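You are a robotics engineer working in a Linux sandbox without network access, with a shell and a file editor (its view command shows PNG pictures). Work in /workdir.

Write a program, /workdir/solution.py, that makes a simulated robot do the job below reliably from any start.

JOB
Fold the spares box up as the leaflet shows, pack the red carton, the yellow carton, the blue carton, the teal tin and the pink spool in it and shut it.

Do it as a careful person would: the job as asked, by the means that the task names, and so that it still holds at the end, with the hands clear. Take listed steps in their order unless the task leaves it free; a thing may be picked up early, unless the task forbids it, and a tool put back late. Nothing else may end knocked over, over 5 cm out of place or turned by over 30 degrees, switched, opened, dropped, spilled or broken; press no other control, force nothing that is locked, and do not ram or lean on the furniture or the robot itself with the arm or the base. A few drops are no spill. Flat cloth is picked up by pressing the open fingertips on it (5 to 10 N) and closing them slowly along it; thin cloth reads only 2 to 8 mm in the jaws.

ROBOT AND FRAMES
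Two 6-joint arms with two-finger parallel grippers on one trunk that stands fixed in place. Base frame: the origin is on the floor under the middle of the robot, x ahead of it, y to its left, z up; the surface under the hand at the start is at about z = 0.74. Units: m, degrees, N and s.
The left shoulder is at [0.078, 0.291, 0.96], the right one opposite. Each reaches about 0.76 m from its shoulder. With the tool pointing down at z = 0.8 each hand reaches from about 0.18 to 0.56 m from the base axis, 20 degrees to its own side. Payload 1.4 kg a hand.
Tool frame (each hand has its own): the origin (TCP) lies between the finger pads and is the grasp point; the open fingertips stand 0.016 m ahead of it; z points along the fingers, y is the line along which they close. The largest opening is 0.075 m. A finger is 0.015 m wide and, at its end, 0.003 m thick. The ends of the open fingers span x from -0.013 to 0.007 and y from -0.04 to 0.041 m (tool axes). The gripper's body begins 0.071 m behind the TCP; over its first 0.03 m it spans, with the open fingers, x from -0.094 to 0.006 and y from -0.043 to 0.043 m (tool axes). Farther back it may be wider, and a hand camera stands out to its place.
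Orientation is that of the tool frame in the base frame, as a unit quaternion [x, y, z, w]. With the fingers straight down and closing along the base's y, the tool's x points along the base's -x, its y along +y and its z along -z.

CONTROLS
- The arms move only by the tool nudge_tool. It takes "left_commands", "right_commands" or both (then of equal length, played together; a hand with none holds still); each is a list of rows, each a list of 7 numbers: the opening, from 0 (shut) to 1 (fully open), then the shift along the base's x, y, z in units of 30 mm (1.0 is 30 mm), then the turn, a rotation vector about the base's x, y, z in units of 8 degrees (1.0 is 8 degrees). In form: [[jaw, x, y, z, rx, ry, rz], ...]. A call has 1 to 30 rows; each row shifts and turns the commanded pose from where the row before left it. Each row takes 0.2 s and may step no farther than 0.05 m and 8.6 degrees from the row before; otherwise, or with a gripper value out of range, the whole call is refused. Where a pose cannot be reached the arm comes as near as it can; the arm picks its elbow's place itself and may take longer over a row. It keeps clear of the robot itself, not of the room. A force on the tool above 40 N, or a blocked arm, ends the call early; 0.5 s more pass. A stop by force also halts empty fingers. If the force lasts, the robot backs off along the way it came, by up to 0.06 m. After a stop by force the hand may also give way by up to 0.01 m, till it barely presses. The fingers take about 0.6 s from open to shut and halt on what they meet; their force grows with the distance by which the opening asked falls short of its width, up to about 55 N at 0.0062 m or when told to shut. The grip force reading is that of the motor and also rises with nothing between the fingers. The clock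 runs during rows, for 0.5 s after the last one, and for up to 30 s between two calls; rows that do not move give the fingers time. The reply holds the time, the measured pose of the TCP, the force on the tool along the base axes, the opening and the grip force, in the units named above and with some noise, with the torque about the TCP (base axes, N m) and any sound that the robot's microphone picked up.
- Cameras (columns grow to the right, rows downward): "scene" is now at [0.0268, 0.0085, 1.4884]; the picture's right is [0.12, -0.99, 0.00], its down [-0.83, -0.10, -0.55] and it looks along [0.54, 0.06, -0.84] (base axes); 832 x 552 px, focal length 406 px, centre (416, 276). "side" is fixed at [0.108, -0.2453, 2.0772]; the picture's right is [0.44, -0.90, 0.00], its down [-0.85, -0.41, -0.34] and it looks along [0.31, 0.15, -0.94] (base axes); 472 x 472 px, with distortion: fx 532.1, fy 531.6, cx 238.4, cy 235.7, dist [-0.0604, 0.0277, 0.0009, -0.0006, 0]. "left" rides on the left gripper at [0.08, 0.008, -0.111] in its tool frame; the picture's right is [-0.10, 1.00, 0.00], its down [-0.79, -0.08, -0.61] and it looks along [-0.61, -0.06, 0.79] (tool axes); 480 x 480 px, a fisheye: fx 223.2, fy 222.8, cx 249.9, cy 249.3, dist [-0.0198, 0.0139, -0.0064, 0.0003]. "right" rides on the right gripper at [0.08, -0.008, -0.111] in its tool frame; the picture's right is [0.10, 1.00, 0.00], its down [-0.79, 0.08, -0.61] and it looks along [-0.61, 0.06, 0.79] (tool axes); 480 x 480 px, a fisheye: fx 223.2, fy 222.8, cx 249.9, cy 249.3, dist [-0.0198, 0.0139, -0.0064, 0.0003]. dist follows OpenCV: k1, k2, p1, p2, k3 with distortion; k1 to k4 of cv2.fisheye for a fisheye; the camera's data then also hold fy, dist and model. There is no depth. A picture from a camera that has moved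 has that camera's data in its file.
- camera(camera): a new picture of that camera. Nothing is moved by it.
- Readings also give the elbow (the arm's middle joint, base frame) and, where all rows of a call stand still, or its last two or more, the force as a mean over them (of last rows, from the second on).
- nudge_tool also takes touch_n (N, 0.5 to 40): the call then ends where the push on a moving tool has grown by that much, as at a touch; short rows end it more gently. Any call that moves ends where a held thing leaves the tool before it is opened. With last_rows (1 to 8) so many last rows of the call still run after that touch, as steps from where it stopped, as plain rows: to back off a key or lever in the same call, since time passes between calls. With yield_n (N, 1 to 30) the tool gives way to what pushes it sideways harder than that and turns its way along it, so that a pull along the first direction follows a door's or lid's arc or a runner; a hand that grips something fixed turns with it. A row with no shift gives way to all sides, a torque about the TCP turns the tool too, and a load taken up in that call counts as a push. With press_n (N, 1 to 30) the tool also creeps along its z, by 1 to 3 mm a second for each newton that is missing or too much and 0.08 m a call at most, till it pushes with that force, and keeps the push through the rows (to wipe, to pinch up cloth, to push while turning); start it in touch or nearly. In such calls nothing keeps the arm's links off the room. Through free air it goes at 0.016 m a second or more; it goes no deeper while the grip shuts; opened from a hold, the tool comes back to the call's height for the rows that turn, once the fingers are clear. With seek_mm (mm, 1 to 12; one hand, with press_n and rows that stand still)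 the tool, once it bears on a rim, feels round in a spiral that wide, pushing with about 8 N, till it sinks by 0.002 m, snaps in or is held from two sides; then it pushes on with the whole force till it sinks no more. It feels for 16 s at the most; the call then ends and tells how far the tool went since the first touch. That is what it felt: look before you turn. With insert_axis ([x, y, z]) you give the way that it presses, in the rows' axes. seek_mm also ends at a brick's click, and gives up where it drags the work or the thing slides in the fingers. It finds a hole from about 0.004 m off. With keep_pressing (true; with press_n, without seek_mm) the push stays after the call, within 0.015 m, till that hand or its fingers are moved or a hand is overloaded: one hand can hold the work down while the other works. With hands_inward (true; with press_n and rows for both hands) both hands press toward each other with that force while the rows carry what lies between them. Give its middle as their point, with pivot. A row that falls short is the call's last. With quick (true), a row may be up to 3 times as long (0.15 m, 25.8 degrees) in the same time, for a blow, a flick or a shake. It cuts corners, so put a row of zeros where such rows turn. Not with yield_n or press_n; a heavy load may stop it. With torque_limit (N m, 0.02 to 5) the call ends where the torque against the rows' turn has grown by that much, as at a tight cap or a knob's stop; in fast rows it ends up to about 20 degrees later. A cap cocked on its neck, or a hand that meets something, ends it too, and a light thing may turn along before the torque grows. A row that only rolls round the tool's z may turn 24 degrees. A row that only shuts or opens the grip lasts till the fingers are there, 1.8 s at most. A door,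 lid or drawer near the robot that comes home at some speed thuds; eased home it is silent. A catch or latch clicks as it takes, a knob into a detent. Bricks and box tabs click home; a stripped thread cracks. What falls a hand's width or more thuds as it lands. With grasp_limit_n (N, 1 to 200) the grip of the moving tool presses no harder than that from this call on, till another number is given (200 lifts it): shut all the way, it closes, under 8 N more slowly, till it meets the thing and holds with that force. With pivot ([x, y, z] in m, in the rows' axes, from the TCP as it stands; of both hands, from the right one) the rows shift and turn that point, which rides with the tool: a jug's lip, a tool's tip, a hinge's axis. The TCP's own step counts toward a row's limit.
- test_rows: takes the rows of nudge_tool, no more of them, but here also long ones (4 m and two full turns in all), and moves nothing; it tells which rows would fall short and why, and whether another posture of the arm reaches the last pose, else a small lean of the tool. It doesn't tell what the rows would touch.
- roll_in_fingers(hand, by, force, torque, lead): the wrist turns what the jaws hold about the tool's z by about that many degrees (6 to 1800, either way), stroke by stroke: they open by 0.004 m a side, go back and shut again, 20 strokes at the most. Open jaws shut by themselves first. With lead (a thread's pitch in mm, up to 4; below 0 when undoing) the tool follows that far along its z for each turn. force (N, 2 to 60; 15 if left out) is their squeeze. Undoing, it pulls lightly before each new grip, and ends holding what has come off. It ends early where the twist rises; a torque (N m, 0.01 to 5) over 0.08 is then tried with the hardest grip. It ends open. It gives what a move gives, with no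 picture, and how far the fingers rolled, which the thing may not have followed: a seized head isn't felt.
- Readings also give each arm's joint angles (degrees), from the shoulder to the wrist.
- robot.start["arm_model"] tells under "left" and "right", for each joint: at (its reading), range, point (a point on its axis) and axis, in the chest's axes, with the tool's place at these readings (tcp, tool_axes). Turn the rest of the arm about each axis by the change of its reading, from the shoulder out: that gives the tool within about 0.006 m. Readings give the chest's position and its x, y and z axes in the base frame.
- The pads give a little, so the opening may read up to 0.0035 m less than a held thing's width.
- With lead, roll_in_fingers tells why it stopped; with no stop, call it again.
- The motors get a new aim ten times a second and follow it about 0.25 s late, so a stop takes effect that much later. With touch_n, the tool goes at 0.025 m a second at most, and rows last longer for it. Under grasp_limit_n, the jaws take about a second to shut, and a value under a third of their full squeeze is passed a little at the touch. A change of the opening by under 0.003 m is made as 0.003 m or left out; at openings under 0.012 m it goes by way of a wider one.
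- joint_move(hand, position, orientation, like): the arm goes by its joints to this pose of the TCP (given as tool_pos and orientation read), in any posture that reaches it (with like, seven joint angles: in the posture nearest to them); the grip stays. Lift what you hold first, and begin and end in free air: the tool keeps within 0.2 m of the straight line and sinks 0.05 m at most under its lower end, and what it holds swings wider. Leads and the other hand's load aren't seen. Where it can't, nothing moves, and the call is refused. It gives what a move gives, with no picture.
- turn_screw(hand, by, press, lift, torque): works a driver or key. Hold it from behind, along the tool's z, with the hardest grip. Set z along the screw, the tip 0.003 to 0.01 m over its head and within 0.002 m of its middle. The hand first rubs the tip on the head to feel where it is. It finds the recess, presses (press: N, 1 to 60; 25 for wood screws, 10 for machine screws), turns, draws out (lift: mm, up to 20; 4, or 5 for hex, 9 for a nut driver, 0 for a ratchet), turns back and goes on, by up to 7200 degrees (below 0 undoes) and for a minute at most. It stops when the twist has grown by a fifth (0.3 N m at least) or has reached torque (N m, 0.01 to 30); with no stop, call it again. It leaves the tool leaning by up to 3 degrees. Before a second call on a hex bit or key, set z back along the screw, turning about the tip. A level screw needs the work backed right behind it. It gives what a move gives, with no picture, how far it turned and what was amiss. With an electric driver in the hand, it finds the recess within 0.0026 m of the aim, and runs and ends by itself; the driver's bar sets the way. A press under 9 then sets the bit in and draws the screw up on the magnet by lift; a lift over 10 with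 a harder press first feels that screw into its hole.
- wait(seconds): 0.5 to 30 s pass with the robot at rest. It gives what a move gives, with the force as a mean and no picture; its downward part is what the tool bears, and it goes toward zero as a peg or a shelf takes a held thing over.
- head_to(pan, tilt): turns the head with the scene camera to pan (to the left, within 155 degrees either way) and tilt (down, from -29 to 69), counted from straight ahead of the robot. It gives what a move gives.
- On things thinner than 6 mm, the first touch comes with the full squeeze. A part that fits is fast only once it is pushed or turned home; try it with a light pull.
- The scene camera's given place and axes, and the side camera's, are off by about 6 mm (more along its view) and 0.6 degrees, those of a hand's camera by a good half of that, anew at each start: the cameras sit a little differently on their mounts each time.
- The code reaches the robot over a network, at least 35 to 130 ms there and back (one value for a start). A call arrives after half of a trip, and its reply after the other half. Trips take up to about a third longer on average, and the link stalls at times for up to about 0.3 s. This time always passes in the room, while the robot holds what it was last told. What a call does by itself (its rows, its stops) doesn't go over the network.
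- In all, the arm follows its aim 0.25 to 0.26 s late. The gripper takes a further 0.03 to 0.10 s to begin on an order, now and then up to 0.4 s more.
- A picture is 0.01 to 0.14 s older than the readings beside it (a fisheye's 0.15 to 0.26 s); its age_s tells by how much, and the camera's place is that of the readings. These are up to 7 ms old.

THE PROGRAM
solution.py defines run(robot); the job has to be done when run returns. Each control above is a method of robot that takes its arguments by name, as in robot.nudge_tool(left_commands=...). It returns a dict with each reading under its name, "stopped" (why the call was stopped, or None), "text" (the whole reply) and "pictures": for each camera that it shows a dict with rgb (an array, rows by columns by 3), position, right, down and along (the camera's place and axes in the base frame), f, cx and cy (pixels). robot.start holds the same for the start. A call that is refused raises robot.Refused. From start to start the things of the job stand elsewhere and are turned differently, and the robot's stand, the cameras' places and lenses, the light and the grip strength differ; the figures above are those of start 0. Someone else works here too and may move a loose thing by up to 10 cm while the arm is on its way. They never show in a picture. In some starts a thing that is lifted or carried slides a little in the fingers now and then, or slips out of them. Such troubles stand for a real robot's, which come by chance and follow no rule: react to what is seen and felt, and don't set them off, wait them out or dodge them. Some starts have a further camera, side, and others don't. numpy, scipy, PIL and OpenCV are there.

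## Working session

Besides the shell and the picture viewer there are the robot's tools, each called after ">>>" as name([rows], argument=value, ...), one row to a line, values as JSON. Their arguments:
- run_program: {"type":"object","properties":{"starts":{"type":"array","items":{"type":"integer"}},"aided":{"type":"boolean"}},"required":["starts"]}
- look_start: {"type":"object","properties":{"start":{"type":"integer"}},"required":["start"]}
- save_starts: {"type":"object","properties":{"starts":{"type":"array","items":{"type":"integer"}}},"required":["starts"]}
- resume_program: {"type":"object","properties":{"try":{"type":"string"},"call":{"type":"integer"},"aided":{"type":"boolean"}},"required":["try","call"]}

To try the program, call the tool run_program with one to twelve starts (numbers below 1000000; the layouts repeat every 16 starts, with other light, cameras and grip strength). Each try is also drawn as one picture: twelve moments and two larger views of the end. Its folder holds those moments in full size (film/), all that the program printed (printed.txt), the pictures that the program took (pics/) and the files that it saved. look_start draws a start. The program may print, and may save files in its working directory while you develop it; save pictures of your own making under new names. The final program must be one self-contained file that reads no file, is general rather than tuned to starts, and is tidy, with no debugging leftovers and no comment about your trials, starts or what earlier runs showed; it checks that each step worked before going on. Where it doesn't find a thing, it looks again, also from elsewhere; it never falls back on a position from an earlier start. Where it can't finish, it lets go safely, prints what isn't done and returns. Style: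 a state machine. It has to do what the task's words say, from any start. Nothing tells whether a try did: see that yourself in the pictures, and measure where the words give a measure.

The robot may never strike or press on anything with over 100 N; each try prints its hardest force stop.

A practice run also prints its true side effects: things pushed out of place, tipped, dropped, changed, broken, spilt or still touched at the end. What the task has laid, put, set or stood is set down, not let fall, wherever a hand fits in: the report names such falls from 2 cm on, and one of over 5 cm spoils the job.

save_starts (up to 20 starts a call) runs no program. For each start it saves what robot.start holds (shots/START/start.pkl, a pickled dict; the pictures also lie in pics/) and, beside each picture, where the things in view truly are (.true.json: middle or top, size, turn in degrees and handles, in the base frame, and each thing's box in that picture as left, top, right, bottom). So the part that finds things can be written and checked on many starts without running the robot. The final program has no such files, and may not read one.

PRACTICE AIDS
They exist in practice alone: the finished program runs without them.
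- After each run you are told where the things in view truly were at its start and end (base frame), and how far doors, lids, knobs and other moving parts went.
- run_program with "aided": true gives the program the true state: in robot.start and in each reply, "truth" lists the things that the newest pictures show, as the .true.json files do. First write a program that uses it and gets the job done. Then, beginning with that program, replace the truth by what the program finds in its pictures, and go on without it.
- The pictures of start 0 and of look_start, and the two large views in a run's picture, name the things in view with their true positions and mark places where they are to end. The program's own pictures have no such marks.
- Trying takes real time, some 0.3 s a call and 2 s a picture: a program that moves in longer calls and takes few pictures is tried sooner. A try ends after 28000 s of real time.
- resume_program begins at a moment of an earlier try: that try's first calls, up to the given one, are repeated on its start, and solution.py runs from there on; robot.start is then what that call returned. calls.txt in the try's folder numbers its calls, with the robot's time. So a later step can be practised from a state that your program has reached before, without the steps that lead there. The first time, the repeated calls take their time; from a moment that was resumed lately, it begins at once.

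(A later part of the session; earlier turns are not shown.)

>>> run_program(starts=[1,3,4,5,6,8,9,10,11,12,14,15], aided=true)

```text
start 1: the program ran to its end; ended at 2268 s after 988 calls; force stops 0; side effects: none; picture: runs/081_start1/film.png
truly, at the start (base frame, m): spares box middle [0.468, -0.151, 0.741], turned -179.0 degrees; red carton middle [0.32, 0.16, 0.751], turned -66.0 degrees; spares box inside top [0.468, -0.152, 0.743], turned -179.0 degrees; yellow carton middle [0.444, 0.179, 0.751], turned -77.0 degrees; blue carton middle [0.558, 0.137, 0.751], turned -65.0 degrees; teal tin middle [0.356, 0.261, 0.751], turned -65.0 degrees; pink spool middle [0.491, 0.278, 0.748], turned -62.0 degrees; spares box right front ear middle [0.339, -0.036, 0.741], turned to -0.0 degrees (shut 90.0, open 0.0); spares box right side middle [0.342, -0.153, 0.741], turned to 0.0 degrees (shut 90.0, open 0.0); spares box front wall middle [0.465, -0.035, 0.741], turned to -0.0 degrees (shut 90.0, open 0.0); spares box wall top middle [0.465, -0.007, 0.741], turned to -0.0 degrees (shut 90.0, open 0.0); spares box inner wall middle [0.464, 0.021, 0.741], turned to 0.0 degrees (shut 90.0, open 0.0); spares box right back ear middle [0.344, -0.269, 0.741], turned to 0.0 degrees (shut 90.0, open 0.0); spares box back wall middle [0.47, -0.267, 0.741], turned to -0.0 degrees (shut 90.0, open 0.0); spares box left front ear middle [0.591, -0.031, 0.741], turned to -0.0 degrees (shut 90.0, open 0.0); spares box left side middle [0.594, -0.148, 0.741], turned to 0.0 degrees (shut 90.0, open 0.0)
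truly, at the end (base frame, m): spares box middle [0.361, 0.07, 0.741], turned -167.0 degrees; red carton middle [0.358, 0.088, 0.754], turned -77.0 degrees; spares box inside top [0.362, 0.068, 0.743], turned -167.0 degrees; yellow carton middle [0.3, 0.077, 0.754], turned -77.0 degrees; blue carton middle [0.416, 0.105, 0.754], turned -77.0 degrees; teal tin middle [0.332, 0.007, 0.754], turned -116.0 degrees; pink spool middle [0.41, 0.027, 0.751], turned -108.0 degrees; spares box wall top middle [0.342, 0.156, 0.791], turned to 86.3 degrees (shut 90.0, open 0.0); spares box front wall middle [0.341, 0.159, 0.766], turned to 89.4 degrees (shut 90.0, open 0.0); spares box inner wall middle [0.343, 0.152, 0.767], turned to 92.9 degrees (shut 90.0, open 0.0); spares box left front ear middle [0.413, 0.172, 0.766], turned to 89.6 degrees (shut 90.0, open 0.0); spares box lid flap middle [0.344, 0.149, 0.764], turned to 87.3 degrees (shut 90.0, open 0.0); spares box right front ear middle [0.271, 0.14, 0.766], turned to 89.6 degrees (shut 90.0, open 0.0); spares box lid middle [0.363, 0.064, 0.787], turned to 92.8 degrees (shut 90.0, open 0.0); spares box left side middle [0.461, 0.092, 0.766], turned to 89.5 degrees (shut 90.0, open 0.0); spares box left lid wing middle [0.457, 0.088, 0.768], turned to 87.9 degrees (shut 90.0, open 0.0)
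truly, parts that move: spares box right front ear turns from 90 (shut) to 0 (open) degrees: -0 at the start, -78.9 to 155.4 on the way, 89.6 at the end; spares box right side turns from 90 (shut) to 0 (open) degrees: 0 at the start, 0 to 161.7 on the way, 89.5 at the end; spares box front wall turns from 90 (shut) to 0 (open) degrees: -0 at the start, -1.1 to 90.7 on the way, 89.4 at the end; spares box wall top turns from 90 (shut) to 0 (open) degrees: -0 at the start, -0.8 to 97.3 on the way, 86.3 at the end; spares box inner wall turns from 90 (shut) to 0 (open) degrees: 0 at the start, 0 to 111 on the way, 92.9 at the end; spares box right back ear turns from 90 (shut) to 0 (open) degrees: 0 at the start, -78.9 to 159 on the way, 89.6 at the end; spares box back wall turns from 90 (shut) to 0 (open) degrees: -0 at the start, -0.8 to 90.5 on the way, 89.4 at the end; spares box left front ear turns from 90 (shut) to 0 (open) degrees: -0 at the start, -38.4 to 154.6 on the way, 89.6 at the end
Trouble while raising the front wall: the finger hasn't got under the card
Trouble while raising the front wall: the finger hasn't got under the card
Trouble while raising the front wall: the finger hasn't got under the card
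Trouble while raising the front wall: the finger hasn't got under the card
Trouble while raising the front wall: the finger hasn't got under the card
Trouble while raising the front wall: the finger hasn't got under the card
Trouble while packing the spares: stopped in row 6 (left hand): the held thing left the tool; the commanded pose is now the measured one
Trouble while shutting the lid: the box doesn't look as it should
Trouble while shutting the lid: the wings don't go into the box
Trouble while shutting the lid: the flap doesn't go into the box
The box is folded, packed and shut.

start 3: the program ran to its end; ended at 1261 s after 517 calls; force stops 0; side effects: none; picture: runs/081_start3/film.png
truly, at the start (base frame, m): spares box middle [0.398, -0.147, 0.741], turned 167.0 degrees; red carton middle [0.271, 0.109, 0.751], turned -90.0 degrees; spares box inside top [0.398, -0.149, 0.743], turned 167.0 degrees; yellow carton middle [0.364, 0.141, 0.751], turned -80.0 degrees; blue carton middle [0.513, 0.09, 0.751], turned -108.0 degrees; teal tin middle [0.359, 0.225, 0.751], turned -117.0 degrees; pink spool middle [0.44, 0.189, 0.748], turned -122.0 degrees; spares box right side middle [0.275, -0.118, 0.741], turned to 0.0 degrees (shut 90.0, open 0.0); spares box inner wall middle [0.438, 0.019, 0.741], turned to 0.0 degrees (shut 90.0, open 0.0); spares box right front ear middle [0.303, -0.004, 0.741], turned to -0.0 degrees (shut 90.0, open 0.0); spares box wall top middle [0.432, -0.007, 0.741], turned to -0.0 degrees (shut 90.0, open 0.0); spares box right back ear middle [0.249, -0.231, 0.741], turned to 0.0 degrees (shut 90.0, open 0.0); spares box front wall middle [0.425, -0.034, 0.741], turned to -0.0 degrees (shut 90.0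, open 0.0); spares box back wall middle [0.371, -0.26, 0.741], turned to -0.0 degrees (shut 90.0, open 0.0); spares box right lid wing middle [0.231, -0.345, 0.741], turned to 0.0 degrees (shut 90.0, open 0.0); spares box left front ear middle [0.548, -0.062, 0.741], turned to -0.0 degrees (shut 90.0, open 0.0)
truly, at the end (base frame, m): spares box middle [0.424, -0.118, 0.742], turned -175.0 degrees; red carton middle [0.271, 0.109, 0.751], turned -90.0 degrees; spares box inside top [0.424, -0.12, 0.743], turned -175.0 degrees; yellow carton middle [0.364, 0.141, 0.751], turned -80.0 degrees; blue carton middle [0.513, 0.09, 0.751], turned -108.0 degrees; teal tin middle [0.359, 0.225, 0.751], turned -117.0 degrees; pink spool middle [0.44, 0.189, 0.748], turned -122.0 degrees; spares box right lid wing middle [0.328, -0.358, 0.742], turned to 0.1 degrees (shut 90.0, open 0.0); spares box lid flap middle [0.453, -0.451, 0.742], turned to 0.1 degrees (shut 90.0, open 0.0); spares box lid middle [0.444, -0.345, 0.741], turned to 0.0 degrees (shut 90.0, open 0.0); spares box right back ear middle [0.357, -0.215, 0.767], turned to 84.7 degrees (shut 90.0, open 0.0)
truly, parts that move: spares box right side turns from 90 (shut) to 0 (open) degrees: 0 at the start, 0 to 161.2 on the way, 88 at the end; spares box inner wall turns from 90 (shut) to 0 (open) degrees: 0 at the start, 0 to 120.1 on the way, 85.8 at the end; spares box right front ear turns from 90 (shut) to 0 (open) degrees: -0 at the start, -78.9 to 153.6 on the way, 89 at the end; spares box wall top turns from 90 (shut) to 0 (open) degrees: -0 at the start, -0.3 to 68.3 on the way, 44.2 at the end; spares box right back ear turns from 90 (shut) to 0 (open) degrees: 0 at the start, -78.9 to 159.8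 on the way, 84.7 at the end; spares box front wall turns from 90 (shut) to 0 (open) degrees: -0 at the start, -4.9 to 91 on the way, 83 at the end; spares box back wall turns from 90 (shut) to 0 (open) degrees: -0 at the start, -0.6 to 10.5 on the way, 6 at the end; spares box right lid wing turns from 90 (shut) to 0 (open) degrees: 0 at the start, 0 to 0.1 on the way, 0.1 at the end
Not done: rolling the inner wall over, locking the tabs, raising the lid, folding the wings, folding the flap, packing the spares, shutting the lid

start 4: the program ran to its end; ended at 1640 s after 711 calls; force stops 1, the hardest at 40 N; side effects: none; picture: runs/081_start4/film.png
truly, at the start (base frame, m): spares box middle [0.488, -0.106, 0.741], turned -176.0 degrees; red carton middle [0.311, 0.168, 0.751], turned -63.0 degrees; spares box inside top [0.488, -0.108, 0.743], turned -176.0 degrees; yellow carton middle [0.435, 0.168, 0.751], turned -76.0 degrees; blue carton middle [0.58, 0.209, 0.751], turned -82.0 degrees; teal tin middle [0.385, 0.277, 0.751], turned -98.0 degrees; pink spool middle [0.479, 0.255, 0.748], turned -82.0 degrees; spares box right front ear middle [0.355, 0.004, 0.741], turned to -0.0 degrees (shut 90.0, open 0.0); spares box right side middle [0.362, -0.114, 0.741], turned to 0.0 degrees (shut 90.0, open 0.0); spares box inner wall middle [0.478, 0.065, 0.741], turned to 0.0 degrees (shut 90.0, open 0.0); spares box wall top middle [0.479, 0.038, 0.741], turned to -0.0 degrees (shut 90.0, open 0.0); spares box front wall middle [0.481, 0.01, 0.741], turned to -0.0 degrees (shut 90.0, open 0.0); spares box right back ear middle [0.37, -0.229, 0.741], turned to 0.0 degrees (shut 90.0, open 0.0); spares box back wall middle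 [0.495, -0.222, 0.741], turned to -0.0 degrees (shut 90.0, open 0.0); spares box left front ear middle [0.607, 0.019, 0.741], turned to -0.0 degrees (shut 90.0, open 0.0); spares box right lid wing middle [0.386, -0.343, 0.741], turned to 0.0 degrees (shut 90.0, open 0.0)
truly, at the end (base frame, m): spares box middle [0.382, -0.076, 0.741], turned -174.0 degrees; red carton middle [0.385, -0.049, 0.754], turned -85.0 degrees; spares box inside top [0.383, -0.077, 0.743], turned -174.0 degrees; yellow carton middle [0.322, -0.052, 0.754], turned -84.0 degrees; blue carton middle [0.439, -0.039, 0.754], turned -85.0 degrees; teal tin middle [0.348, -0.121, 0.754], turned -158.0 degrees; pink spool middle [0.427, -0.116, 0.751], turned -117.0 degrees; spares box right back ear middle [0.318, -0.172, 0.766], turned to 89.6 degrees (shut 90.0, open 0.0)
truly, parts that move: spares box right front ear turns from 90 (shut) to 0 (open) degrees: -0 at the start, -75 to 156.5 on the way, 89.6 at the end; spares box right side turns from 90 (shut) to 0 (open) degrees: 0 at the start, 0 to 159.9 on the way, 89.4 at the end; spares box inner wall turns from 90 (shut) to 0 (open) degrees: 0 at the start, 0 to 108.2 on the way, 93.6 at the end; spares box wall top turns from 90 (shut) to 0 (open) degrees: -0 at the start, -0.4 to 95.3 on the way, 85.5 at the end; spares box front wall turns from 90 (shut) to 0 (open) degrees: -0 at the start, -2.1 to 90.7 on the way, 89.4 at the end; spares box right back ear turns from 90 (shut) to 0 (open) degrees: 0 at the start, -65.5 to 159.5 on the way, 89.6 at the end; spares box back wall turns from 90 (shut) to 0 (open) degrees: -0 at the start, -0.5 to 90.5 on the way, 89.8 at the end; spares box left front ear turns from 90 (shut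) to 0 (open) degrees: -0 at the start, -50.8 to 149.2 on the way, 89.6 at the end
Trouble while packing the spares: the red carton has been moved
Trouble while packing the spares: stopped in row 13 (left hand): the held thing left the tool; the commanded pose is now the measured one
The box is folded, packed and shut.

start 5: the program ran to its end; ended at 780 s after 351 calls; force stops 1, the hardest at 40 N; side effects: none; picture: runs/081_start5/film.png
truly, at the start (base frame, m): spares box middle [0.452, -0.274, 0.741], turned 175.0 degrees; red carton middle [0.325, 0.064, 0.751], turned -63.0 degrees; spares box inside top [0.452, -0.276, 0.743], turned 175.0 degrees; yellow carton middle [0.418, 0.035, 0.751], turned -88.0 degrees; blue carton middle [0.536, 0.047, 0.751], turned -92.0 degrees; teal tin middle [0.414, 0.126, 0.751], turned -110.0 degrees; pink spool middle [0.499, 0.175, 0.748], turned -85.0 degrees; spares box right front ear middle [0.337, -0.146, 0.741], turned to -0.0 degrees (shut 90.0, open 0.0); spares box right side middle [0.326, -0.263, 0.741], turned to 0.0 degrees (shut 90.0, open 0.0); spares box front wall middle [0.462, -0.158, 0.741], turned to -0.0 degrees (shut 90.0, open 0.0); spares box wall top middle [0.465, -0.131, 0.741], turned to -0.0 degrees (shut 90.0, open 0.0); spares box inner wall middle [0.467, -0.103, 0.741], turned to -0.0 degrees (shut 90.0, open 0.0); spares box right back ear middle [0.316, -0.379, 0.741], turned to 0.0 degrees (shut 90.0, open 0.0); spares box back wall middle [0.442, -0.39, 0.741], turned to -0.0 degrees (shut 90.0, open 0.0); spares box left front ear middle [0.588, -0.168, 0.741], turned to -0.0 degrees (shut 90.0, open 0.0); spares box left side middle [0.578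, -0.285, 0.741], turned to 0.0 degrees (shut 90.0, open 0.0)
truly, at the end (base frame, m): spares box middle [0.37, -0.207, 0.742], turned 171.0 degrees; red carton middle [0.325, 0.064, 0.751], turned -63.0 degrees; spares box inside top [0.37, -0.209, 0.743], turned 171.0 degrees; yellow carton middle [0.418, 0.035, 0.751], turned -88.0 degrees; blue carton middle [0.536, 0.047, 0.751], turned -92.0 degrees; teal tin middle [0.414, 0.126, 0.751], turned -110.0 degrees; pink spool middle [0.499, 0.175, 0.748], turned -85.0 degrees; spares box lid flap middle [0.319, -0.537, 0.742], turned to 0.0 degrees (shut 90.0, open 0.0); spares box right lid wing middle [0.22, -0.417, 0.742], turned to 0.0 degrees (shut 90.0, open 0.0); spares box lid middle [0.335, -0.431, 0.741], turned to -0.0 degrees (shut 90.0, open 0.0); spares box left lid wing middle [0.449, -0.453, 0.742], turned to 0.2 degrees (shut 90.0, open 0.0); spares box right back ear middle [0.234, -0.295, 0.765], turned to -43.8 degrees (shut 90.0, open 0.0); spares box back wall middle [0.352, -0.322, 0.741], turned to -0.0 degrees (shut 90.0, open 0.0); spares box left back ear middle [0.471, -0.334, 0.766], turned to -38.8 degrees (shut 90.0, open 0.0); spares box right side middle [0.269, -0.191, 0.766], turned to 88.1 degrees (shut 90.0, open 0.0)
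truly, parts that move: spares box right front ear turns from 90 (shut) to 0 (open) degrees: -0 at the start, -78.9 to -0 on the way, -43.5 at the end; spares box right side turns from 90 (shut) to 0 (open) degrees: 0 at the start, 0 to 161.6 on the way, 88.1 at the end; spares box front wall turns from 90 (shut) to 0 (open) degrees: -0 at the start, -0 to 0.1 on the way, 0 at the end; spares box wall top turns from 90 (shut) to 0 (open) degrees: -0 at the start, -0 to -0 on the way, -0 at the end; spares box inner wall turns from 90 (shut) to 0 (open) degrees: -0 at the start, -0 to -0 on the way, -0 at the end; spares box right back ear turns from 90 (shut) to 0 (open) degrees: 0 at the start, -78.9 to 0 on the way, -43.8 at the end; spares box back wall turns from 90 (shut) to 0 (open) degrees: -0 at the start, -0.2 to 0.1 on the way, -0 at the end; spares box left front ear turns from 90 (shut) to 0 (open) degrees: -0 at the start, -76.9 to 0.2 on the way, -38.8 at the end
Trouble while raising the sides: stopped in row 9 (right hand): the force on the tool passed its limit at 40 N (the readings are from after the stop); the commanded pose is now the measured one
Trouble while raising the sides: the finger hasn't got under the card
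Not done: raising the sides, folding the ears in, raising the front wall, rolling the inner wall over, locking the tabs, raising the lid, folding the wings, folding the flap, packing the spares, shutting the lid

start 6: the program ran to its end; ended at 1824 s after 794 calls; force stops 0; side effects: none; picture: runs/081_start6/film.png
truly, at the start (base frame, m): spares box middle [0.45, -0.1, 0.741], turned 170.0 degrees; red carton middle [0.325, 0.161, 0.751], turned -89.0 degrees; spares box inside top [0.45, -0.102, 0.743], turned 170.0 degrees; yellow carton middle [0.414, 0.178, 0.751], turned -103.0 degrees; blue carton middle [0.528, 0.202, 0.751], turned -96.0 degrees; teal tin middle [0.364, 0.268, 0.751], turned -100.0 degrees; pink spool middle [0.458, 0.274, 0.748], turned -93.0 degrees; spares box right side middle [0.326, -0.078, 0.741], turned to 0.0 degrees (shut 90.0, open 0.0); spares box right front ear middle [0.347, 0.037, 0.741], turned to -0.0 degrees (shut 90.0, open 0.0); spares box right back ear middle [0.306, -0.192, 0.741], turned to 0.0 degrees (shut 90.0, open 0.0); spares box inner wall middle [0.481, 0.068, 0.741], turned to 0.0 degrees (shut 90.0, open 0.0); spares box front wall middle [0.471, 0.014, 0.741], turned to -0.0 degrees (shut 90.0, open 0.0); spares box wall top middle [0.476, 0.041, 0.741], turned to -0.0 degrees (shut 90.0, open 0.0); spares box back wall middle [0.43, -0.215, 0.741], turned to -0.0 degrees (shut 90.0, open 0.0); spares box right lid wing middle [0.296, -0.307, 0.741], turned to 0.0 degrees (shut 90.0, open 0.0); spares box left side middle [0.575, -0.123, 0.741], turned to 0.0 degrees (shut 90.0, open 0.0)
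truly, at the end (base frame, m): spares box middle [0.343, -0.125, 0.741], turned -173.0 degrees; red carton middle [0.344, -0.103, 0.754], turned -81.0 degrees; spares box inside top [0.343, -0.127, 0.743], turned -173.0 degrees; yellow carton middle [0.284, -0.102, 0.754], turned 97.0 degrees; blue carton middle [0.401, -0.087, 0.754], turned 99.0 degrees; teal tin middle [0.31, -0.176, 0.754], turned -141.0 degrees; pink spool middle [0.39, -0.167, 0.751], turned -153.0 degrees; spares box right back ear middle [0.281, -0.222, 0.766], turned to 89.4 degrees (shut 90.0, open 0.0); spares box back wall middle [0.355, -0.217, 0.766], turned to 87.4 degrees (shut 90.0, open 0.0)
truly, parts that move: spares box right side turns from 90 (shut) to 0 (open) degrees: 0 at the start, 0 to 161.4 on the way, 90 at the end; spares box right front ear turns from 90 (shut) to 0 (open) degrees: -0 at the start, -78.9 to 154.3 on the way, 89.6 at the end; spares box right back ear turns from 90 (shut) to 0 (open) degrees: 0 at the start, -78.9 to 161.2 on the way, 89.4 at the end; spares box inner wall turns from 90 (shut) to 0 (open) degrees: 0 at the start, 0 to 99.5 on the way, 89.2 at the end; spares box front wall turns from 90 (shut) to 0 (open) degrees: -0 at the start, -2.7 to 90.7 on the way, 89.4 at the end; spares box wall top turns from 90 (shut) to 0 (open) degrees: -0 at the start, -0.2 to 97.9 on the way, 89.9 at the end; spares box back wall turns from 90 (shut) to 0 (open) degrees: -0 at the start, -0.7 to 90.5 on the way, 87.4 at the end; spares box right lid wing turns from 90 (shut) to 0 (open) degrees: 0 at the start, -0.3 to 157.9 on the way, 87.9 at the end
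Trouble while packing the spares: the yellow carton has been moved
Trouble while shutting the lid: the wings don't go into the box
The box is folded, packed and shut.

start 8: the program ran to its end; ended at 1796 s after 746 calls; force stops 0; side effects: none; picture: runs/081_start8/film.png
truly, at the start (base frame, m): spares box middle [0.494, -0.167, 0.741], turned 166.0 degrees; red carton middle [0.358, 0.141, 0.751], turned -77.0 degrees; spares box inside top [0.494, -0.169, 0.743], turned 166.0 degrees; yellow carton middle [0.459, 0.153, 0.751], turned -86.0 degrees; blue carton middle [0.556, 0.129, 0.751], turned -61.0 degrees; teal tin middle [0.435, 0.221, 0.751], turned -83.0 degrees; pink spool middle [0.554, 0.216, 0.748], turned -97.0 degrees; spares box right side middle [0.372, -0.137, 0.741], turned to 0.0 degrees (shut 90.0, open 0.0); spares box right front ear middle [0.4, -0.023, 0.741], turned to -0.0 degrees (shut 90.0, open 0.0); spares box right back ear middle [0.345, -0.25, 0.741], turned to 0.0 degrees (shut 90.0, open 0.0); spares box front wall middle [0.522, -0.054, 0.741], turned to -0.0 degrees (shut 90.0, open 0.0); spares box wall top middle [0.529, -0.027, 0.741], turned to -0.0 degrees (shut 90.0, open 0.0); spares box inner wall middle [0.535, -0.001, 0.741], turned to 0.0 degrees (shut 90.0, open 0.0); spares box back wall middle [0.467, -0.28, 0.741], turned to -0.0 degrees (shut 90.0, open 0.0); spares box right lid wing middle [0.327, -0.364, 0.741], turned to 0.0 degrees (shut 90.0, open 0.0); spares box left side middle [0.617, -0.197, 0.741], turned to 0.0 degrees (shut 90.0, open 0.0)
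truly, at the end (base frame, m): spares box middle [0.382, -0.079, 0.741], turned -172.0 degrees; red carton middle [0.382, -0.059, 0.754], turned -81.0 degrees; spares box inside top [0.382, -0.081, 0.743], turned -172.0 degrees; yellow carton middle [0.322, -0.058, 0.754], turned -80.0 degrees; blue carton middle [0.438, -0.041, 0.754], turned -80.0 degrees; teal tin middle [0.35, -0.13, 0.754], turned -132.0 degrees; pink spool middle [0.428, -0.12, 0.751], turned -130.0 degrees; spares box right back ear middle [0.321, -0.177, 0.766], turned to 89.5 degrees (shut 90.0, open 0.0)
truly, parts that move: spares box right side turns from 90 (shut) to 0 (open) degrees: 0 at the start, 0 to 161.3 on the way, 89.5 at the end; spares box right front ear turns from 90 (shut) to 0 (open) degrees: -0 at the start, -78.9 to 154.6 on the way, 89.6 at the end; spares box right back ear turns from 90 (shut) to 0 (open) degrees: 0 at the start, -78.9 to 160.6 on the way, 89.5 at the end; spares box front wall turns from 90 (shut) to 0 (open) degrees: -0 at the start, -2.4 to 90.7 on the way, 89.4 at the end; spares box wall top turns from 90 (shut) to 0 (open) degrees: -0 at the start, -0.2 to 97.8 on the way, 91.7 at the end; spares box inner wall turns from 90 (shut) to 0 (open) degrees: 0 at the start, 0 to 99.6 on the way, 87.4 at the end; spares box back wall turns from 90 (shut) to 0 (open) degrees: -0 at the start, -0.4 to 90.5 on the way, 88.7 at the end; spares box right lid wing turns from 90 (shut) to 0 (open) degrees: 0 at the start, -0.2 to 158 on the way, 88 at the end
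Trouble while rolling the inner wall over: a hand fell short of its way
Trouble while locking the tabs: the left hand can't reach its place
Trouble while folding the wings: a hand fell short of its way
Trouble while packing the spares: the yellow carton has been moved
The box is folded, packed and shut.

start 9: the program ran to its end; ended at 1897 s after 823 calls; force stops 0; side effects: none; picture: runs/081_start9/film.png
truly, at the start (base frame, m): spares box middle [0.452, -0.171, 0.741], turned 169.0 degrees; red carton middle [0.33, 0.105, 0.751], turned -77.0 degrees; spares box inside top [0.452, -0.173, 0.743], turned 169.0 degrees; yellow carton middle [0.48, 0.12, 0.751], turned -77.0 degrees; blue carton middle [0.57, 0.095, 0.751], turned -86.0 degrees; teal tin middle [0.419, 0.197, 0.751], turned -60.0 degrees; pink spool middle [0.508, 0.221, 0.748], turned -94.0 degrees; spares box right side middle [0.328, -0.147, 0.741], turned to 0.0 degrees (shut 90.0, open 0.0); spares box right front ear middle [0.35, -0.032, 0.741], turned to -0.0 degrees (shut 90.0, open 0.0); spares box right back ear middle [0.307, -0.261, 0.741], turned to 0.0 degrees (shut 90.0, open 0.0); spares box inner wall middle [0.484, -0.003, 0.741], turned to 0.0 degrees (shut 90.0, open 0.0); spares box front wall middle [0.474, -0.057, 0.741], turned to -0.0 degrees (shut 90.0, open 0.0); spares box back wall middle [0.43, -0.285, 0.741], turned to -0.0 degrees (shut 90.0, open 0.0); spares box wall top middle [0.479, -0.03, 0.741], turned to -0.0 degrees (shut 90.0, open 0.0); spares box right lid wing middle [0.295, -0.376, 0.741], turned to 0.0 degrees (shut 90.0, open 0.0); spares box left side middle [0.576, -0.195, 0.741], turned to 0.0 degrees (shut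 90.0, open 0.0)
truly, at the end (base frame, m): spares box middle [0.379, 0.032, 0.741], turned -178.0 degrees; red carton middle [0.377, 0.06, 0.754], turned -87.0 degrees; spares box inside top [0.379, 0.03, 0.743], turned -178.0 degrees; yellow carton middle [0.317, 0.054, 0.754], turned -88.0 degrees; blue carton middle [0.439, 0.065, 0.754], turned -86.0 degrees; pink spool middle [0.42, -0.014, 0.751], turned -133.0 degrees; spares box wall top middle [0.376, 0.12, 0.791], turned to 85.6 degrees (shut 90.0, open 0.0); spares box right front ear middle [0.304, 0.118, 0.766], turned to 89.6 degrees (shut 90.0, open 0.0); spares box front wall middle [0.376, 0.124, 0.766], turned to 89.4 degrees (shut 90.0, open 0.0); spares box inner wall middle [0.376, 0.117, 0.767], turned to 93.5 degrees (shut 90.0, open 0.0); spares box lid flap middle [0.376, 0.113, 0.764], turned to 87.7 degrees (shut 90.0, open 0.0); spares box left front ear middle [0.448, 0.122, 0.766], turned to 89.6 degrees (shut 90.0, open 0.0)
truly, parts that move: spares box right side turns from 90 (shut) to 0 (open) degrees: 0 at the start, 0 to 161.4 on the way, 89.7 at the end; spares box right front ear turns from 90 (shut) to 0 (open) degrees: -0 at the start, -78.9 to 156.6 on the way, 89.6 at the end; spares box right back ear turns from 90 (shut) to 0 (open) degrees: 0 at the start, -78.9 to 159.3 on the way, 89.6 at the end; spares box inner wall turns from 90 (shut) to 0 (open) degrees: 0 at the start, 0 to 112.5 on the way, 93.5 at the end; spares box front wall turns from 90 (shut) to 0 (open) degrees: -0 at the start, -1.5 to 90.5 on the way, 89.4 at the end; spares box back wall turns from 90 (shut) to 0 (open) degrees: -0 at the start, -0.9 to 90.5 on the way, 89.8 at the end; spares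 box wall top turns from 90 (shut) to 0 (open) degrees: -0 at the start, -0.4 to 97.8 on the way, 85.6 at the end; spares box right lid wing turns from 90 (shut) to 0 (open) degrees: 0 at the start, -0.8 to 158 on the way, 87.9 at the end
Trouble while packing the spares: the yellow carton has been moved
Trouble while shutting the lid: the wings don't go into the box
Trouble while shutting the lid: the wings don't go into the box
Trouble while shutting the lid: the wings don't go into the box
Trouble while shutting the lid: the wings don't go into the box
Trouble while shutting the lid: the wings don't go into the box
The box is folded, packed and shut.

start 10: the program ran to its end; ended at 1751 s after 750 calls; force stops 0; side effects: none; picture: runs/081_start10/film.png
truly, at the start (base frame, m): spares box middle [0.389, -0.111, 0.741], turned 166.0 degrees; red carton middle [0.27, 0.18, 0.751], turned -78.0 degrees; spares box inside top [0.389, -0.113, 0.743], turned 166.0 degrees; yellow carton middle [0.358, 0.161, 0.751], turned -92.0 degrees; blue carton middle [0.455, 0.184, 0.751], turned -76.0 degrees; teal tin middle [0.292, 0.279, 0.751], turned -118.0 degrees; pink spool middle [0.375, 0.255, 0.748], turned -81.0 degrees; spares box right side middle [0.267, -0.08, 0.741], turned to 0.0 degrees (shut 90.0, open 0.0); spares box right front ear middle [0.296, 0.034, 0.741], turned to -0.0 degrees (shut 90.0, open 0.0); spares box right back ear middle [0.239, -0.193, 0.741], turned to 0.0 degrees (shut 90.0, open 0.0); spares box front wall middle [0.418, 0.001, 0.741], turned to -0.0 degrees (shut 90.0, open 0.0); spares box wall top middle [0.425, 0.028, 0.741], turned to -0.0 degrees (shut 90.0, open 0.0); spares box inner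 wall middle [0.431, 0.055, 0.741], turned to 0.0 degrees (shut 90.0, open 0.0); spares box back wall middle [0.361, -0.224, 0.741], turned to -0.0 degrees (shut 90.0, open 0.0); spares box left side middle [0.511, -0.142, 0.741], turned to 0.0 degrees (shut 90.0, open 0.0); spares box right lid wing middle [0.22, -0.306, 0.741], turned to 0.0 degrees (shut 90.0, open 0.0)
truly, at the end (base frame, m): spares box middle [0.373, -0.076, 0.741], turned -172.0 degrees; red carton middle [0.38, -0.054, 0.754], turned -84.0 degrees; spares box inside top [0.373, -0.077, 0.743], turned -172.0 degrees; yellow carton middle [0.313, -0.054, 0.754], turned -82.0 degrees; teal tin middle [0.338, -0.127, 0.754], turned -130.0 degrees; pink spool middle [0.416, -0.115, 0.751], turned -127.0 degrees
truly, parts that move: spares box right side turns from 90 (shut) to 0 (open) degrees: 0 at the start, 0 to 161.1 on the way, 89.5 at the end; spares box right front ear turns from 90 (shut) to 0 (open) degrees: -0 at the start, -78.8 to 155.5 on the way, 89.6 at the end; spares box right back ear turns from 90 (shut) to 0 (open) degrees: 0 at the start, -78.7 to 159.3 on the way, 89.5 at the end; spares box front wall turns from 90 (shut) to 0 (open) degrees: -0 at the start, -2.6 to 90.7 on the way, 89.4 at the end; spares box wall top turns from 90 (shut) to 0 (open) degrees: -0 at the start, -0.5 to 97.5 on the way, 86.1 at the end; spares box inner wall turns from 90 (shut) to 0 (open) degrees: 0 at the start, 0 to 110.8 on the way, 93.1 at the end; spares box back wall turns from 90 (shut) to 0 (open) degrees: -0 at the start, -0.8 to 90.5 on the way, 88.9 at the end; spares box left side turns from 90 (shut) to 0 (open) degrees: 0 at the start, 0 to 160.4 on the way, 89.5 at the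 end
Trouble while raising the sides: the box doesn't look as it should
Trouble while raising the sides: the box doesn't look as it should
Trouble while folding the wings: a hand fell short of its way
Trouble while shutting the lid: the wings don't go into the box
The box is folded, packed and shut.

start 11: the program ran to its end; ended at 1805 s after 750 calls; force stops 1, the hardest at 40 N; side effects: none; picture: runs/081_start11/film.png
truly, at the start (base frame, m): spares box middle [0.439, -0.161, 0.741], turned -179.0 degrees; red carton middle [0.283, 0.11, 0.751], turned -91.0 degrees; spares box inside top [0.439, -0.163, 0.743], turned -179.0 degrees; yellow carton middle [0.372, 0.09, 0.751], turned -105.0 degrees; blue carton middle [0.527, 0.086, 0.751], turned -97.0 degrees; teal tin middle [0.365, 0.164, 0.751], turned -97.0 degrees; pink spool middle [0.477, 0.172, 0.748], turned -100.0 degrees; spares box right side middle [0.313, -0.163, 0.741], turned to 0.0 degrees (shut 90.0, open 0.0); spares box right back ear middle [0.316, -0.279, 0.741], turned to 0.0 degrees (shut 90.0, open 0.0); spares box right front ear middle [0.311, -0.046, 0.741], turned to -0.0 degrees (shut 90.0, open 0.0); spares box back wall middle [0.442, -0.277, 0.741], turned to -0.0 degrees (shut 90.0, open 0.0); spares box front wall middle [0.437, -0.045, 0.741], turned to -0.0 degrees (shut 90.0, open 0.0); spares box wall top middle [0.437, -0.017, 0.741], turned to -0.0 degrees (shut 90.0, open 0.0); spares box inner wall middle [0.436, 0.011, 0.741], turned to 0.0 degrees (shut 90.0, open 0.0); spares box left side middle [0.566, -0.159, 0.741], turned to 0.0 degrees (shut 90.0, open 0.0); spares box left back ear middle [0.568, -0.274, 0.741], turned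 to 0.0 degrees (shut 90.0, open 0.0)
truly, at the end (base frame, m): spares box middle [0.365, -0.1, 0.741], turned -171.0 degrees; red carton middle [0.367, -0.08, 0.754], turned -81.0 degrees; spares box inside top [0.365, -0.102, 0.743], turned -171.0 degrees; yellow carton middle [0.304, -0.076, 0.754], turned 99.0 degrees; blue carton middle [0.421, -0.058, 0.754], turned -80.0 degrees; teal tin middle [0.332, -0.149, 0.754], turned -143.0 degrees; pink spool middle [0.41, -0.138, 0.751], turned -132.0 degrees
truly, parts that move: spares box right side turns from 90 (shut) to 0 (open) degrees: 0 at the start, 0 to 161.5 on the way, 89.4 at the end; spares box right back ear turns from 90 (shut) to 0 (open) degrees: 0 at the start, -78.9 to 160.7 on the way, 89.6 at the end; spares box right front ear turns from 90 (shut) to 0 (open) degrees: -0 at the start, -78.9 to 154.9 on the way, 89.6 at the end; spares box back wall turns from 90 (shut) to 0 (open) degrees: -0 at the start, -0.8 to 90.5 on the way, 89.7 at the end; spares box front wall turns from 90 (shut) to 0 (open) degrees: -0 at the start, -3.7 to 90.7 on the way, 89.4 at the end; spares box wall top turns from 90 (shut) to 0 (open) degrees: -0 at the start, -0.3 to 97.6 on the way, 88.2 at the end; spares box inner wall turns from 90 (shut) to 0 (open) degrees: 0 at the start, 0 to 110 on the way, 91 at the end; spares box left side turns from 90 (shut) to 0 (open) degrees: 0 at the start, 0 to 160.8 on the way, 89.1 at the end
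Trouble while rolling the inner wall over: a hand fell short of its way
Trouble while locking the tabs: the left hand can't reach its place
The box is folded, packed and shut.

start 12: the program ran to its end; ended at 833 s after 327 calls; force stops 0; side effects: none; picture: runs/081_start12/film.png
truly, at the start (base frame, m): spares box middle [0.499, -0.279, 0.741], turned 164.0 degrees; red carton middle [0.364, -0.008, 0.751], turned -109.0 degrees; spares box inside top [0.499, -0.28, 0.743], turned 164.0 degrees; yellow carton middle [0.509, 0.046, 0.751], turned -110.0 degrees; blue carton middle [0.609, -0.011, 0.751], turned -81.0 degrees; teal tin middle [0.421, 0.096, 0.751], turned -119.0 degrees; pink spool middle [0.546, 0.124, 0.748], turned -99.0 degrees; spares box right side middle [0.378, -0.245, 0.741], turned to 0.0 degrees (shut 90.0, open 0.0); spares box right front ear middle [0.409, -0.131, 0.741], turned to -0.0 degrees (shut 90.0, open 0.0); spares box right back ear middle [0.347, -0.356, 0.741], turned to 0.0 degrees (shut 90.0, open 0.0); spares box front wall middle [0.53, -0.167, 0.741], turned to -0.0 degrees (shut 90.0, open 0.0); spares box wall top middle [0.538, -0.14, 0.741], turned to -0.0 degrees (shut 90.0, open 0.0); spares box inner wall middle [0.545, -0.113, 0.741], turned to 0.0 degrees (shut 90.0, open 0.0); spares box back wall middle [0.468, -0.391, 0.741], turned to -0.0 degrees (shut 90.0, open 0.0); spares box right lid wing middle [0.325, -0.469, 0.741], turned to 0.0 degrees (shut 90.0, open 0.0); spares box left side middle [0.621, -0.313, 0.741], turned to 0.0 degrees (shut 90.0, open 0.0)
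truly, at the end (base frame, m): spares box middle [0.453, -0.286, 0.742], turned -145.0 degrees; red carton middle [0.363, -0.008, 0.751], turned -111.0 degrees; spares box inside top [0.454, -0.287, 0.743], turned -145.0 degrees; yellow carton middle [0.509, 0.046, 0.751], turned -110.0 degrees; blue carton middle [0.609, -0.011, 0.751], turned -81.0 degrees; teal tin middle [0.421, 0.096, 0.751], turned -119.0 degrees; pink spool middle [0.546, 0.124, 0.748], turned -99.0 degrees; spares box left front ear middle [0.459, -0.168, 0.767], turned to 81.6 degrees (shut 90.0, open 0.0); spares box inner wall middle [0.353, -0.146, 0.742], turned to 0.2 degrees (shut 90.0, open 0.0); spares box wall top middle [0.369, -0.169, 0.742], turned to -0.1 degrees (shut 90.0, open 0.0); spares box right front ear middle [0.291, -0.266, 0.766], turned to -41.0 degrees (shut 90.0, open 0.0); spares box front wall middle [0.385, -0.191, 0.742], turned to -0.0 degrees (shut 90.0, open 0.0); spares box left side middle [0.536, -0.227, 0.766], turned to 88.6 degrees (shut 90.0, open 0.0); spares box right side middle [0.37, -0.345, 0.766], turned to 90.1 degrees (shut 90.0, open 0.0); spares box left back ear middle [0.566, -0.316, 0.767], turned to 85.0 degrees (shut 90.0, open 0.0); spares box back wall middle [0.52, -0.381, 0.742], turned to 0.0 degrees (shut 90.0, open 0.0)
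truly, parts that move: spares box right side turns from 90 (shut) to 0 (open) degrees: 0 at the start, 0 to 161.4 on the way, 90.1 at the end; spares box right front ear turns from 90 (shut) to 0 (open) degrees: -0 at the start, -78.9 to -0 on the way, -41 at the end; spares box right back ear turns from 90 (shut) to 0 (open) degrees: 0 at the start, -78.9 to 160.3 on the way, 85.8 at the end; spares box front wall turns from 90 (shut) to 0 (open) degrees: -0 at the start, -0.6 to 0.1 on the way, -0 at the end; spares box wall top turns from 90 (shut) to 0 (open) degrees: -0 at the start, -0.1 to -0 on the way, -0.1 at the end; spares box inner wall turns from 90 (shut) to 0 (open) degrees: 0 at the start, 0 to 0.4 on the way, 0.2 at the end; spares box back wall turns from 90 (shut) to 0 (open) degrees: -0 at the start, -0.3 to 0.2 on the way, 0 at the end; spares box right lid wing turns from 90 (shut) to 0 (open) degrees: 0 at the start, 0 to 0 on the way, 0 at the end
Trouble while raising the sides: stopped in row 14 (left hand): the arm was blocked (hand on something outside); the commanded pose is now the measured one
Trouble while raising the sides: stopped in row 13 (left hand): the arm was blocked (hand on something outside); the commanded pose is now the measured one
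Trouble while raising the sides: stopped in row 14 (left hand): the arm was blocked (hand on something outside); the commanded pose is now the measured one
Trouble while folding the ears in: a hand fell short of its way
Trouble while getting the hands clear: a hand fell short of its way
Trouble while getting the hands clear: a hand fell short of its way
Trouble while getting the hands clear: a hand fell short of its way
Trouble while getting the hands clear: a hand fell short of its way
Trouble while getting the hands clear: a hand fell short of its way
Not done: folding the ears in, raising the front wall, rolling the inner wall over, locking the tabs, raising the lid, folding the wings, folding the flap, packing the spares, shutting the lid

start 14: the program ran to its end; ended at 2456 s after 1013 calls; force stops 1, the hardest at 40 N; side effects: none; picture: runs/081_start14/film.png
truly, at the start (base frame, m): spares box middle [0.348, -0.234, 0.741], turned 179.0 degrees; red carton middle [0.229, 0.063, 0.751], turned -99.0 degrees; spares box inside top [0.348, -0.235, 0.743], turned 179.0 degrees; yellow carton middle [0.339, 0.069, 0.751], turned -97.0 degrees; blue carton middle [0.427, 0.086, 0.751], turned -105.0 degrees; teal tin middle [0.272, 0.161, 0.751], turned -117.0 degrees; pink spool middle [0.36, 0.175, 0.748], turned -87.0 degrees; spares box right front ear middle [0.225, -0.113, 0.741], turned to -0.0 degrees (shut 90.0, open 0.0); spares box inner wall middle [0.353, -0.062, 0.741], turned to 0.0 degrees (shut 90.0, open 0.0); spares box wall top middle [0.352, -0.09, 0.741], turned to -0.0 degrees (shut 90.0, open 0.0); spares box front wall middle [0.351, -0.117, 0.741], turned to -0.0 degrees (shut 90.0, open 0.0);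 spares box right side middle [0.222, -0.23, 0.741], turned to 0.0 degrees (shut 90.0, open 0.0); spares box left front ear middle [0.477, -0.119, 0.741], turned to -0.0 degrees (shut 90.0, open 0.0); spares box right back ear middle [0.219, -0.346, 0.741], turned to 0.0 degrees (shut 90.0, open 0.0); spares box left side middle [0.474, -0.237, 0.741], turned to 0.0 degrees (shut 90.0, open 0.0); spares box back wall middle [0.345, -0.35, 0.741], turned to -0.0 degrees (shut 90.0, open 0.0)
truly, at the end (base frame, m): spares box middle [0.345, -0.137, 0.741], turned -178.0 degrees; red carton middle [0.348, -0.112, 0.765], turned -87.0 degrees; spares box inside top [0.346, -0.139, 0.743], turned -178.0 degrees; yellow carton middle [0.286, -0.108, 0.754], turned -88.0 degrees; teal tin middle [0.301, -0.183, 0.754], turned -104.0 degrees; pink spool middle [0.379, -0.181, 0.751], turned -121.0 degrees; spares box right back ear middle [0.275, -0.228, 0.766], turned to 89.4 degrees (shut 90.0, open 0.0); spares box back wall middle [0.348, -0.23, 0.766], turned to 87.2 degrees (shut 90.0, open 0.0); spares box left back ear middle [0.423, -0.223, 0.766], turned to 89.4 degrees (shut 90.0, open 0.0)
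truly, parts that move: spares box right front ear turns from 90 (shut) to 0 (open) degrees: -0 at the start, -78.8 to 153.6 on the way, 89.6 at the end; spares box inner wall turns from 90 (shut) to 0 (open) degrees: 0 at the start, 0 to 108.6 on the way, 91.6 at the end; spares box wall top turns from 90 (shut) to 0 (open) degrees: -0 at the start, -0.3 to 98 on the way, 87.6 at the end; spares box front wall turns from 90 (shut) to 0 (open) degrees: -0 at the start, -2.9 to 90.5 on the way, 89.4 at the end; spares box right side turns from 90 (shut) to 0 (open) degrees: 0 at the start, 0 to 161.1 on the way, 90.4 at the end; spares box left front ear turns from 90 (shut) to 0 (open) degrees: -0 at the start, -78.1 to 154.3 on the way, 89.6 at the end; spares box right back ear turns from 90 (shut) to 0 (open) degrees: 0 at the start, -78.7 to 160.5 on the way, 89.4 at the end; spares box left side turns from 90 (shut) to 0 (open) degrees: 0 at the start, 0 to 161 on the way, 89.1 at the end
Trouble while packing the spares: the red carton is no longer there
Trouble while packing the spares: the red carton has been moved
Trouble while packing the spares: the red carton has been moved
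Trouble while packing the spares: the red carton isn't in the hand
Trouble while packing the spares: the red carton isn't in the hand
Trouble while packing the spares: the red carton isn't in the hand
Trouble while packing the spares: the red carton isn't in the hand
Trouble while packing the spares: the red carton is no longer there
Trouble while packing the spares: the red carton is no longer there
Trouble while packing the spares: the red carton has been moved
The box is folded, packed and shut.

start 15: the program ran to its end; ended at 2057 s after 846 calls; force stops 0; side effects: none; picture: runs/081_start15/film.png
truly, at the start (base frame, m): spares box middle [0.413, -0.247, 0.741], turned 170.0 degrees; red carton middle [0.326, 0.074, 0.751], turned -84.0 degrees; spares box inside top [0.413, -0.249, 0.743], turned 170.0 degrees; yellow carton middle [0.417, 0.09, 0.751], turned -68.0 degrees; blue carton middle [0.488, 0.055, 0.751], turned -92.0 degrees; teal tin middle [0.322, 0.175, 0.751], turned -80.0 degrees; pink spool middle [0.418, 0.175, 0.748], turned -83.0 degrees; spares box right side middle [0.289, -0.224, 0.741], turned to 0.0 degrees (shut 90.0, open 0.0); spares box right front ear middle [0.31, -0.109, 0.741], turned to -0.0 degrees (shut 90.0, open 0.0); spares box front wall middle [0.434, -0.133, 0.741], turned to -0.0 degrees (shut 90.0, open 0.0); spares box right back ear middle [0.268, -0.338, 0.741], turned to 0.0 degrees (shut 90.0, open 0.0); spares box wall top middle [0.439, -0.105, 0.741], turned to -0.0 degrees (shut 90.0, open 0.0); spares box back wall middle [0.392, -0.361, 0.741], turned to -0.0 degrees (shut 90.0, open 0.0); spares box inner wall middle [0.444, -0.078, 0.741], turned to 0.0 degrees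 (shut 90.0, open 0.0); spares box left side middle [0.537, -0.27, 0.741], turned to 0.0 degrees (shut 90.0, open 0.0); spares box left front ear middle [0.558, -0.154, 0.741], turned to -0.0 degrees (shut 90.0, open 0.0)
truly, at the end (base frame, m): spares box middle [0.42, -0.084, 0.741], turned 161.0 degrees; red carton middle [0.43, -0.051, 0.754], turned -109.0 degrees; spares box inside top [0.42, -0.085, 0.743], turned 161.0 degrees; yellow carton middle [0.38, -0.029, 0.754], turned -109.0 degrees; blue carton middle [0.489, -0.075, 0.754], turned -108.0 degrees; teal tin middle [0.369, -0.108, 0.754], turned -134.0 degrees; pink spool middle [0.44, -0.138, 0.751], turned -140.0 degrees
truly, parts that move: spares box right side turns from 90 (shut) to 0 (open) degrees: 0 at the start, 0 to 161.1 on the way, 89.7 at the end; spares box right front ear turns from 90 (shut) to 0 (open) degrees: -0 at the start, -78.7 to 157 on the way, 89.6 at the end; spares box front wall turns from 90 (shut) to 0 (open) degrees: -0 at the start, -3.7 to 90.6 on the way, 89.4 at the end; spares box right back ear turns from 90 (shut) to 0 (open) degrees: 0 at the start, -78.6 to 158.4 on the way, 89.2 at the end; spares box wall top turns from 90 (shut) to 0 (open) degrees: -0 at the start, -0.4 to 97.9 on the way, 86.1 at the end; spares box back wall turns from 90 (shut) to 0 (open) degrees: -0 at the start, -1.4 to 90.5 on the way, 84.2 at the end; spares box inner wall turns from 90 (shut) to 0 (open) degrees: 0 at the start, 0 to 108.5 on the way, 93 at the end; spares box left side turns from 90 (shut) to 0 (open) degrees: 0 at the start, 0 to 158.4 on the way, 89.8 at the end
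Trouble while folding the wings: a hand fell short of its way
Trouble while folding the wings: a hand fell short of its way
Trouble while packing the spares: the pink spool has been moved
Trouble while shutting the lid: the wings don't go into the box
Trouble while shutting the lid: the box doesn't look as it should
The box is folded, packed and shut.
```

```bash
cd /workdir && ./sm 81 3 5 12 1 | cut -c1-1500; for s in 1 4 6 8 9 10 11 14 15; do tail -1 runs/081_start$s/log.txt | cut -c1-200; done
```

```text
1:  Sn11 Sn90 Sf2 ~ Sf87 BEf87,Sf85 ~ BEn89,Sn88 ~ FEf84,Sf85 ~ FEn81,Sn87 IW9 <<the finger hasn't got under the card heave<lift_fr.. under the card heave<lift_front>> FW6,IW20 <<the finger hasn't got under the card heave<lift_fr.. under the card heave<lift_front>> FW10,IW20 <<the finger hasn't got under the card heave<lift_fr.. under the card heave<lift_front>> FW11,IW19 <<the finger hasn't got under the card heave<lift_fr.. under the card heave<lift_front>> FW12,IW20 <<the finger hasn't got under the card heave<lift_fr.. under the card heave<lift_front>> FW13,IW19 <<the finger hasn't got under the card heave<lift_fr.. under the card heave<lift_front>> FW13,IW20 ~ FW34,IW16 ~ FW89,WT76,IW104 !513click FW89,WT89,IW91 ~ BW15,L27 BW22,L21 ~ Wf88,BW27,L26 ~ Wn66,BW31,L24(29) Wn87,BW32,L25 ~ Fl78(72),BW12,L25 R <<stopped in row 6 (left hand): the held thing left ..d one play<move<go<go<pack_spare>> R Y ~B T P BW12(49),L25(45),Fl78(72) <<the box doesn't look as it should look<look<shut_l.. as it should look<look<shut_lid>> BW15,L28,Fl70 BW72(57),L42(61),Fl72 <<the wings don't go into the box shut_lid..s don't go into the box shut_lid>> BW19,L30,Fl71 BW85,L63,Fl77(72) BW92,L69,Fl70 BW91,L61,Fl72 BW91,L73,Fl70 BW91,L61,Fl72 BW90,L76,Fl70 <<the flap doesn't go into the box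 shut_lid..doesn't go into the box shut_lid>> BW47(52),L52(44),Fl68 BW90,L70,Fl70 BW88,L85,Fl95 BW89,L93,Fl88 END 988 t=2267 cpu 277 SHUT
12:  Sn10 ~ !88 <<stopped in row 14 (left hand): the arm was blocked..go<go<hold_down<heave<sweep_side>> Sn10 Sn18 !117 <<stopped in row 13 (left hand): the arm was blocked..go<go<hold_down<heave<sweep_side>> Sn17 !131 <<stopped in row 14 (left hand): the arm was blocked..go<go<hold_down<heave<sweep_side>> Sn17 ~ Sn90 Sf0 ~ Sf88 BEf89,Sf88 ~ BEn87,Sn88 ~ !317 <<a hand fell short of its way play<move<go<go<rise<..<go<go<rise<park<review<fold_ear>> !319 <<a hand fell short of its way play<move<go<go<withd.. play<move<go<go<withdraw<let_go>> !321 <<a hand fell short of its way play<move<go<go<withd.. play<move<go<go<withdraw<let_go>> !323 <<a hand fell short of its way play<move<go<go<withd.. play<move<go<go<withdraw<let_go>> !325 <<a hand fell short of its way play<move<go<go<withd.. play<move<go<go<withdraw<let_go>> !327 END 327 t=833 cpu 132 EARS
3:  Sf8 Sf91 Sn10 Sn90 ~ BEf88,Sf89 BEn30,Sn89 BEn86,Sn87 FEf26,Sf87 FEf82,Sf89 ~ FEn83,Sn88 IW9(14) FW37,IW15 FW53(84),WT41(48),IW59(87) FW52(84),WT46,IW63(88) FW51(84),WT46,IW64(88) FW52(85),WT47,IW67(89) FW52(86),WT47,IW68(93) FW52(83),WT43,IW65(86) END 517 t=1261 cpu 130 ROLL_OVER
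5:  Sn7 Sn81(91) Sn94 Sf4 !151['stopped in row 9 (right hand): the force on the tool passed its limi <<stopped in row 9 (right hand): the force on the to..play<move<go<go<pinch<start_side>> Sf7 Sf3 Sf4 Sf4 Sf4 Sf4 Sf4 Sf6 ~ <<the finger hasn't got under the card heave<sweep_s.. under the card heave<sweep_side>> Sf5 Sf5 Sf91 END 351 t=780 cpu 75 SIDES
# END 988 t=2267 cpu 277 SHUT Wn=88 Fl=87 L=93 BEn=90 WT=86 IW=93 FW=89 FEf=90 Sf=90 FEn=90 Sn=90 BW=89 BEf=90 Wf=88 box=[361 70 13]
# END 711 t=1638 cpu 225 SHUT Wn=88 Fl=88 L=92 BEn=90 WT=86 IW=94 FW=89 FEf=90 Sf=89 FEn=90 Sn=89 BW=90 BEf=90 Wf=88 box=[382 -76 6]
# END 794 t=1823 cpu 245 SHUT Fl=87 Wn=88 L=93 Wf=88 BEn=89 IW=89 WT=90 FW=89 FEf=90 Sf=89 FEn=90 Sn=90 BW=87 BEf=89 box=[343 -125 7]
# END 746 t=1794 cpu 251 SHUT Fl=86 Wn=88 L=94 BEn=90 Wf=88 BW=89 FEn=90 FW=89 WT=92 IW=87 Sn=90 FEf=90 Sf=90 BEf=90 box=[382 -79 8]
# END 823 t=1895 cpu 250 SHUT Fl=88 Wn=88 L=91 BEn=90 Wf=88 BW=91 IW=94 WT=86 FW=89 FEf=90 Sf=89 FEn=90 Sn=90 BEf=90 box=[379 32 2]
# END 750 t=1749 cpu 244 SHUT Fl=87 L=93 Wn=88 Wf=88 BW=89 BEn=90 BEf=90 IW=93 WT=86 FW=89 FEf=90 FEn=90 Sf=90 Sn=90 box=[373 -76 8]
# END 750 t=1803 cpu 239 SHUT Wn=88 Fl=88 L=92 BEn=90 BW=90 Wf=87 WT=88 IW=91 FW=89 FEf=90 Sf=89 FEn=90 Sn=89 BEf=90 box=[365 -100 9]
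# END 1013 t=2454 cpu 379 SHUT Wn=88 Fl=88 L=91 BEn=89 BW=87 Wf=87 BEf=89 Sn=90 IW=92 WT=88 FW=89 FEf=90 Sf=89 FEn=90 box=[345 -137 2]
# END 846 t=2053 cpu 306 SHUT Wn=88 Fl=34 L=62 BEn=89 BW=82 Wf=88 BEf=89 Sn=90 FW=89 FEn=90 WT=86 IW=93 FEf=90 Sf=90 box=[420 -84 -19]
```

```bash
cd /workdir && ls runs/081_start15/film | head -20; python3 - <<'E'
import cv2,glob,numpy as np
ims=[]
for s in (15,14,6,1):
    f=sorted(glob.glob(f'/workdir/runs/081_start{s}/pics/*scene.png'),key=lambda f:int(f.split('/')[-1].split('_')[0]))[-1]
    im=cv2.imread(f)[130:420,200:600]; ims.append(cv2.resize(im,None,fx=1.3,fy=1.3))
cv2.imwrite('/tmp/a.png',np.vstack([np.hstack(ims[:2]),np.hstack(ims[2:])]))
E
```

```text
00_0s.png
01_771s.png
02_1091s.png
03_1381s.png
04_1515s.png
05_1661s.png
06_1698s.png
07_1763s.png
08_1841s.png
09_1972s.png
10_2041s.png
11_2057s.png
```

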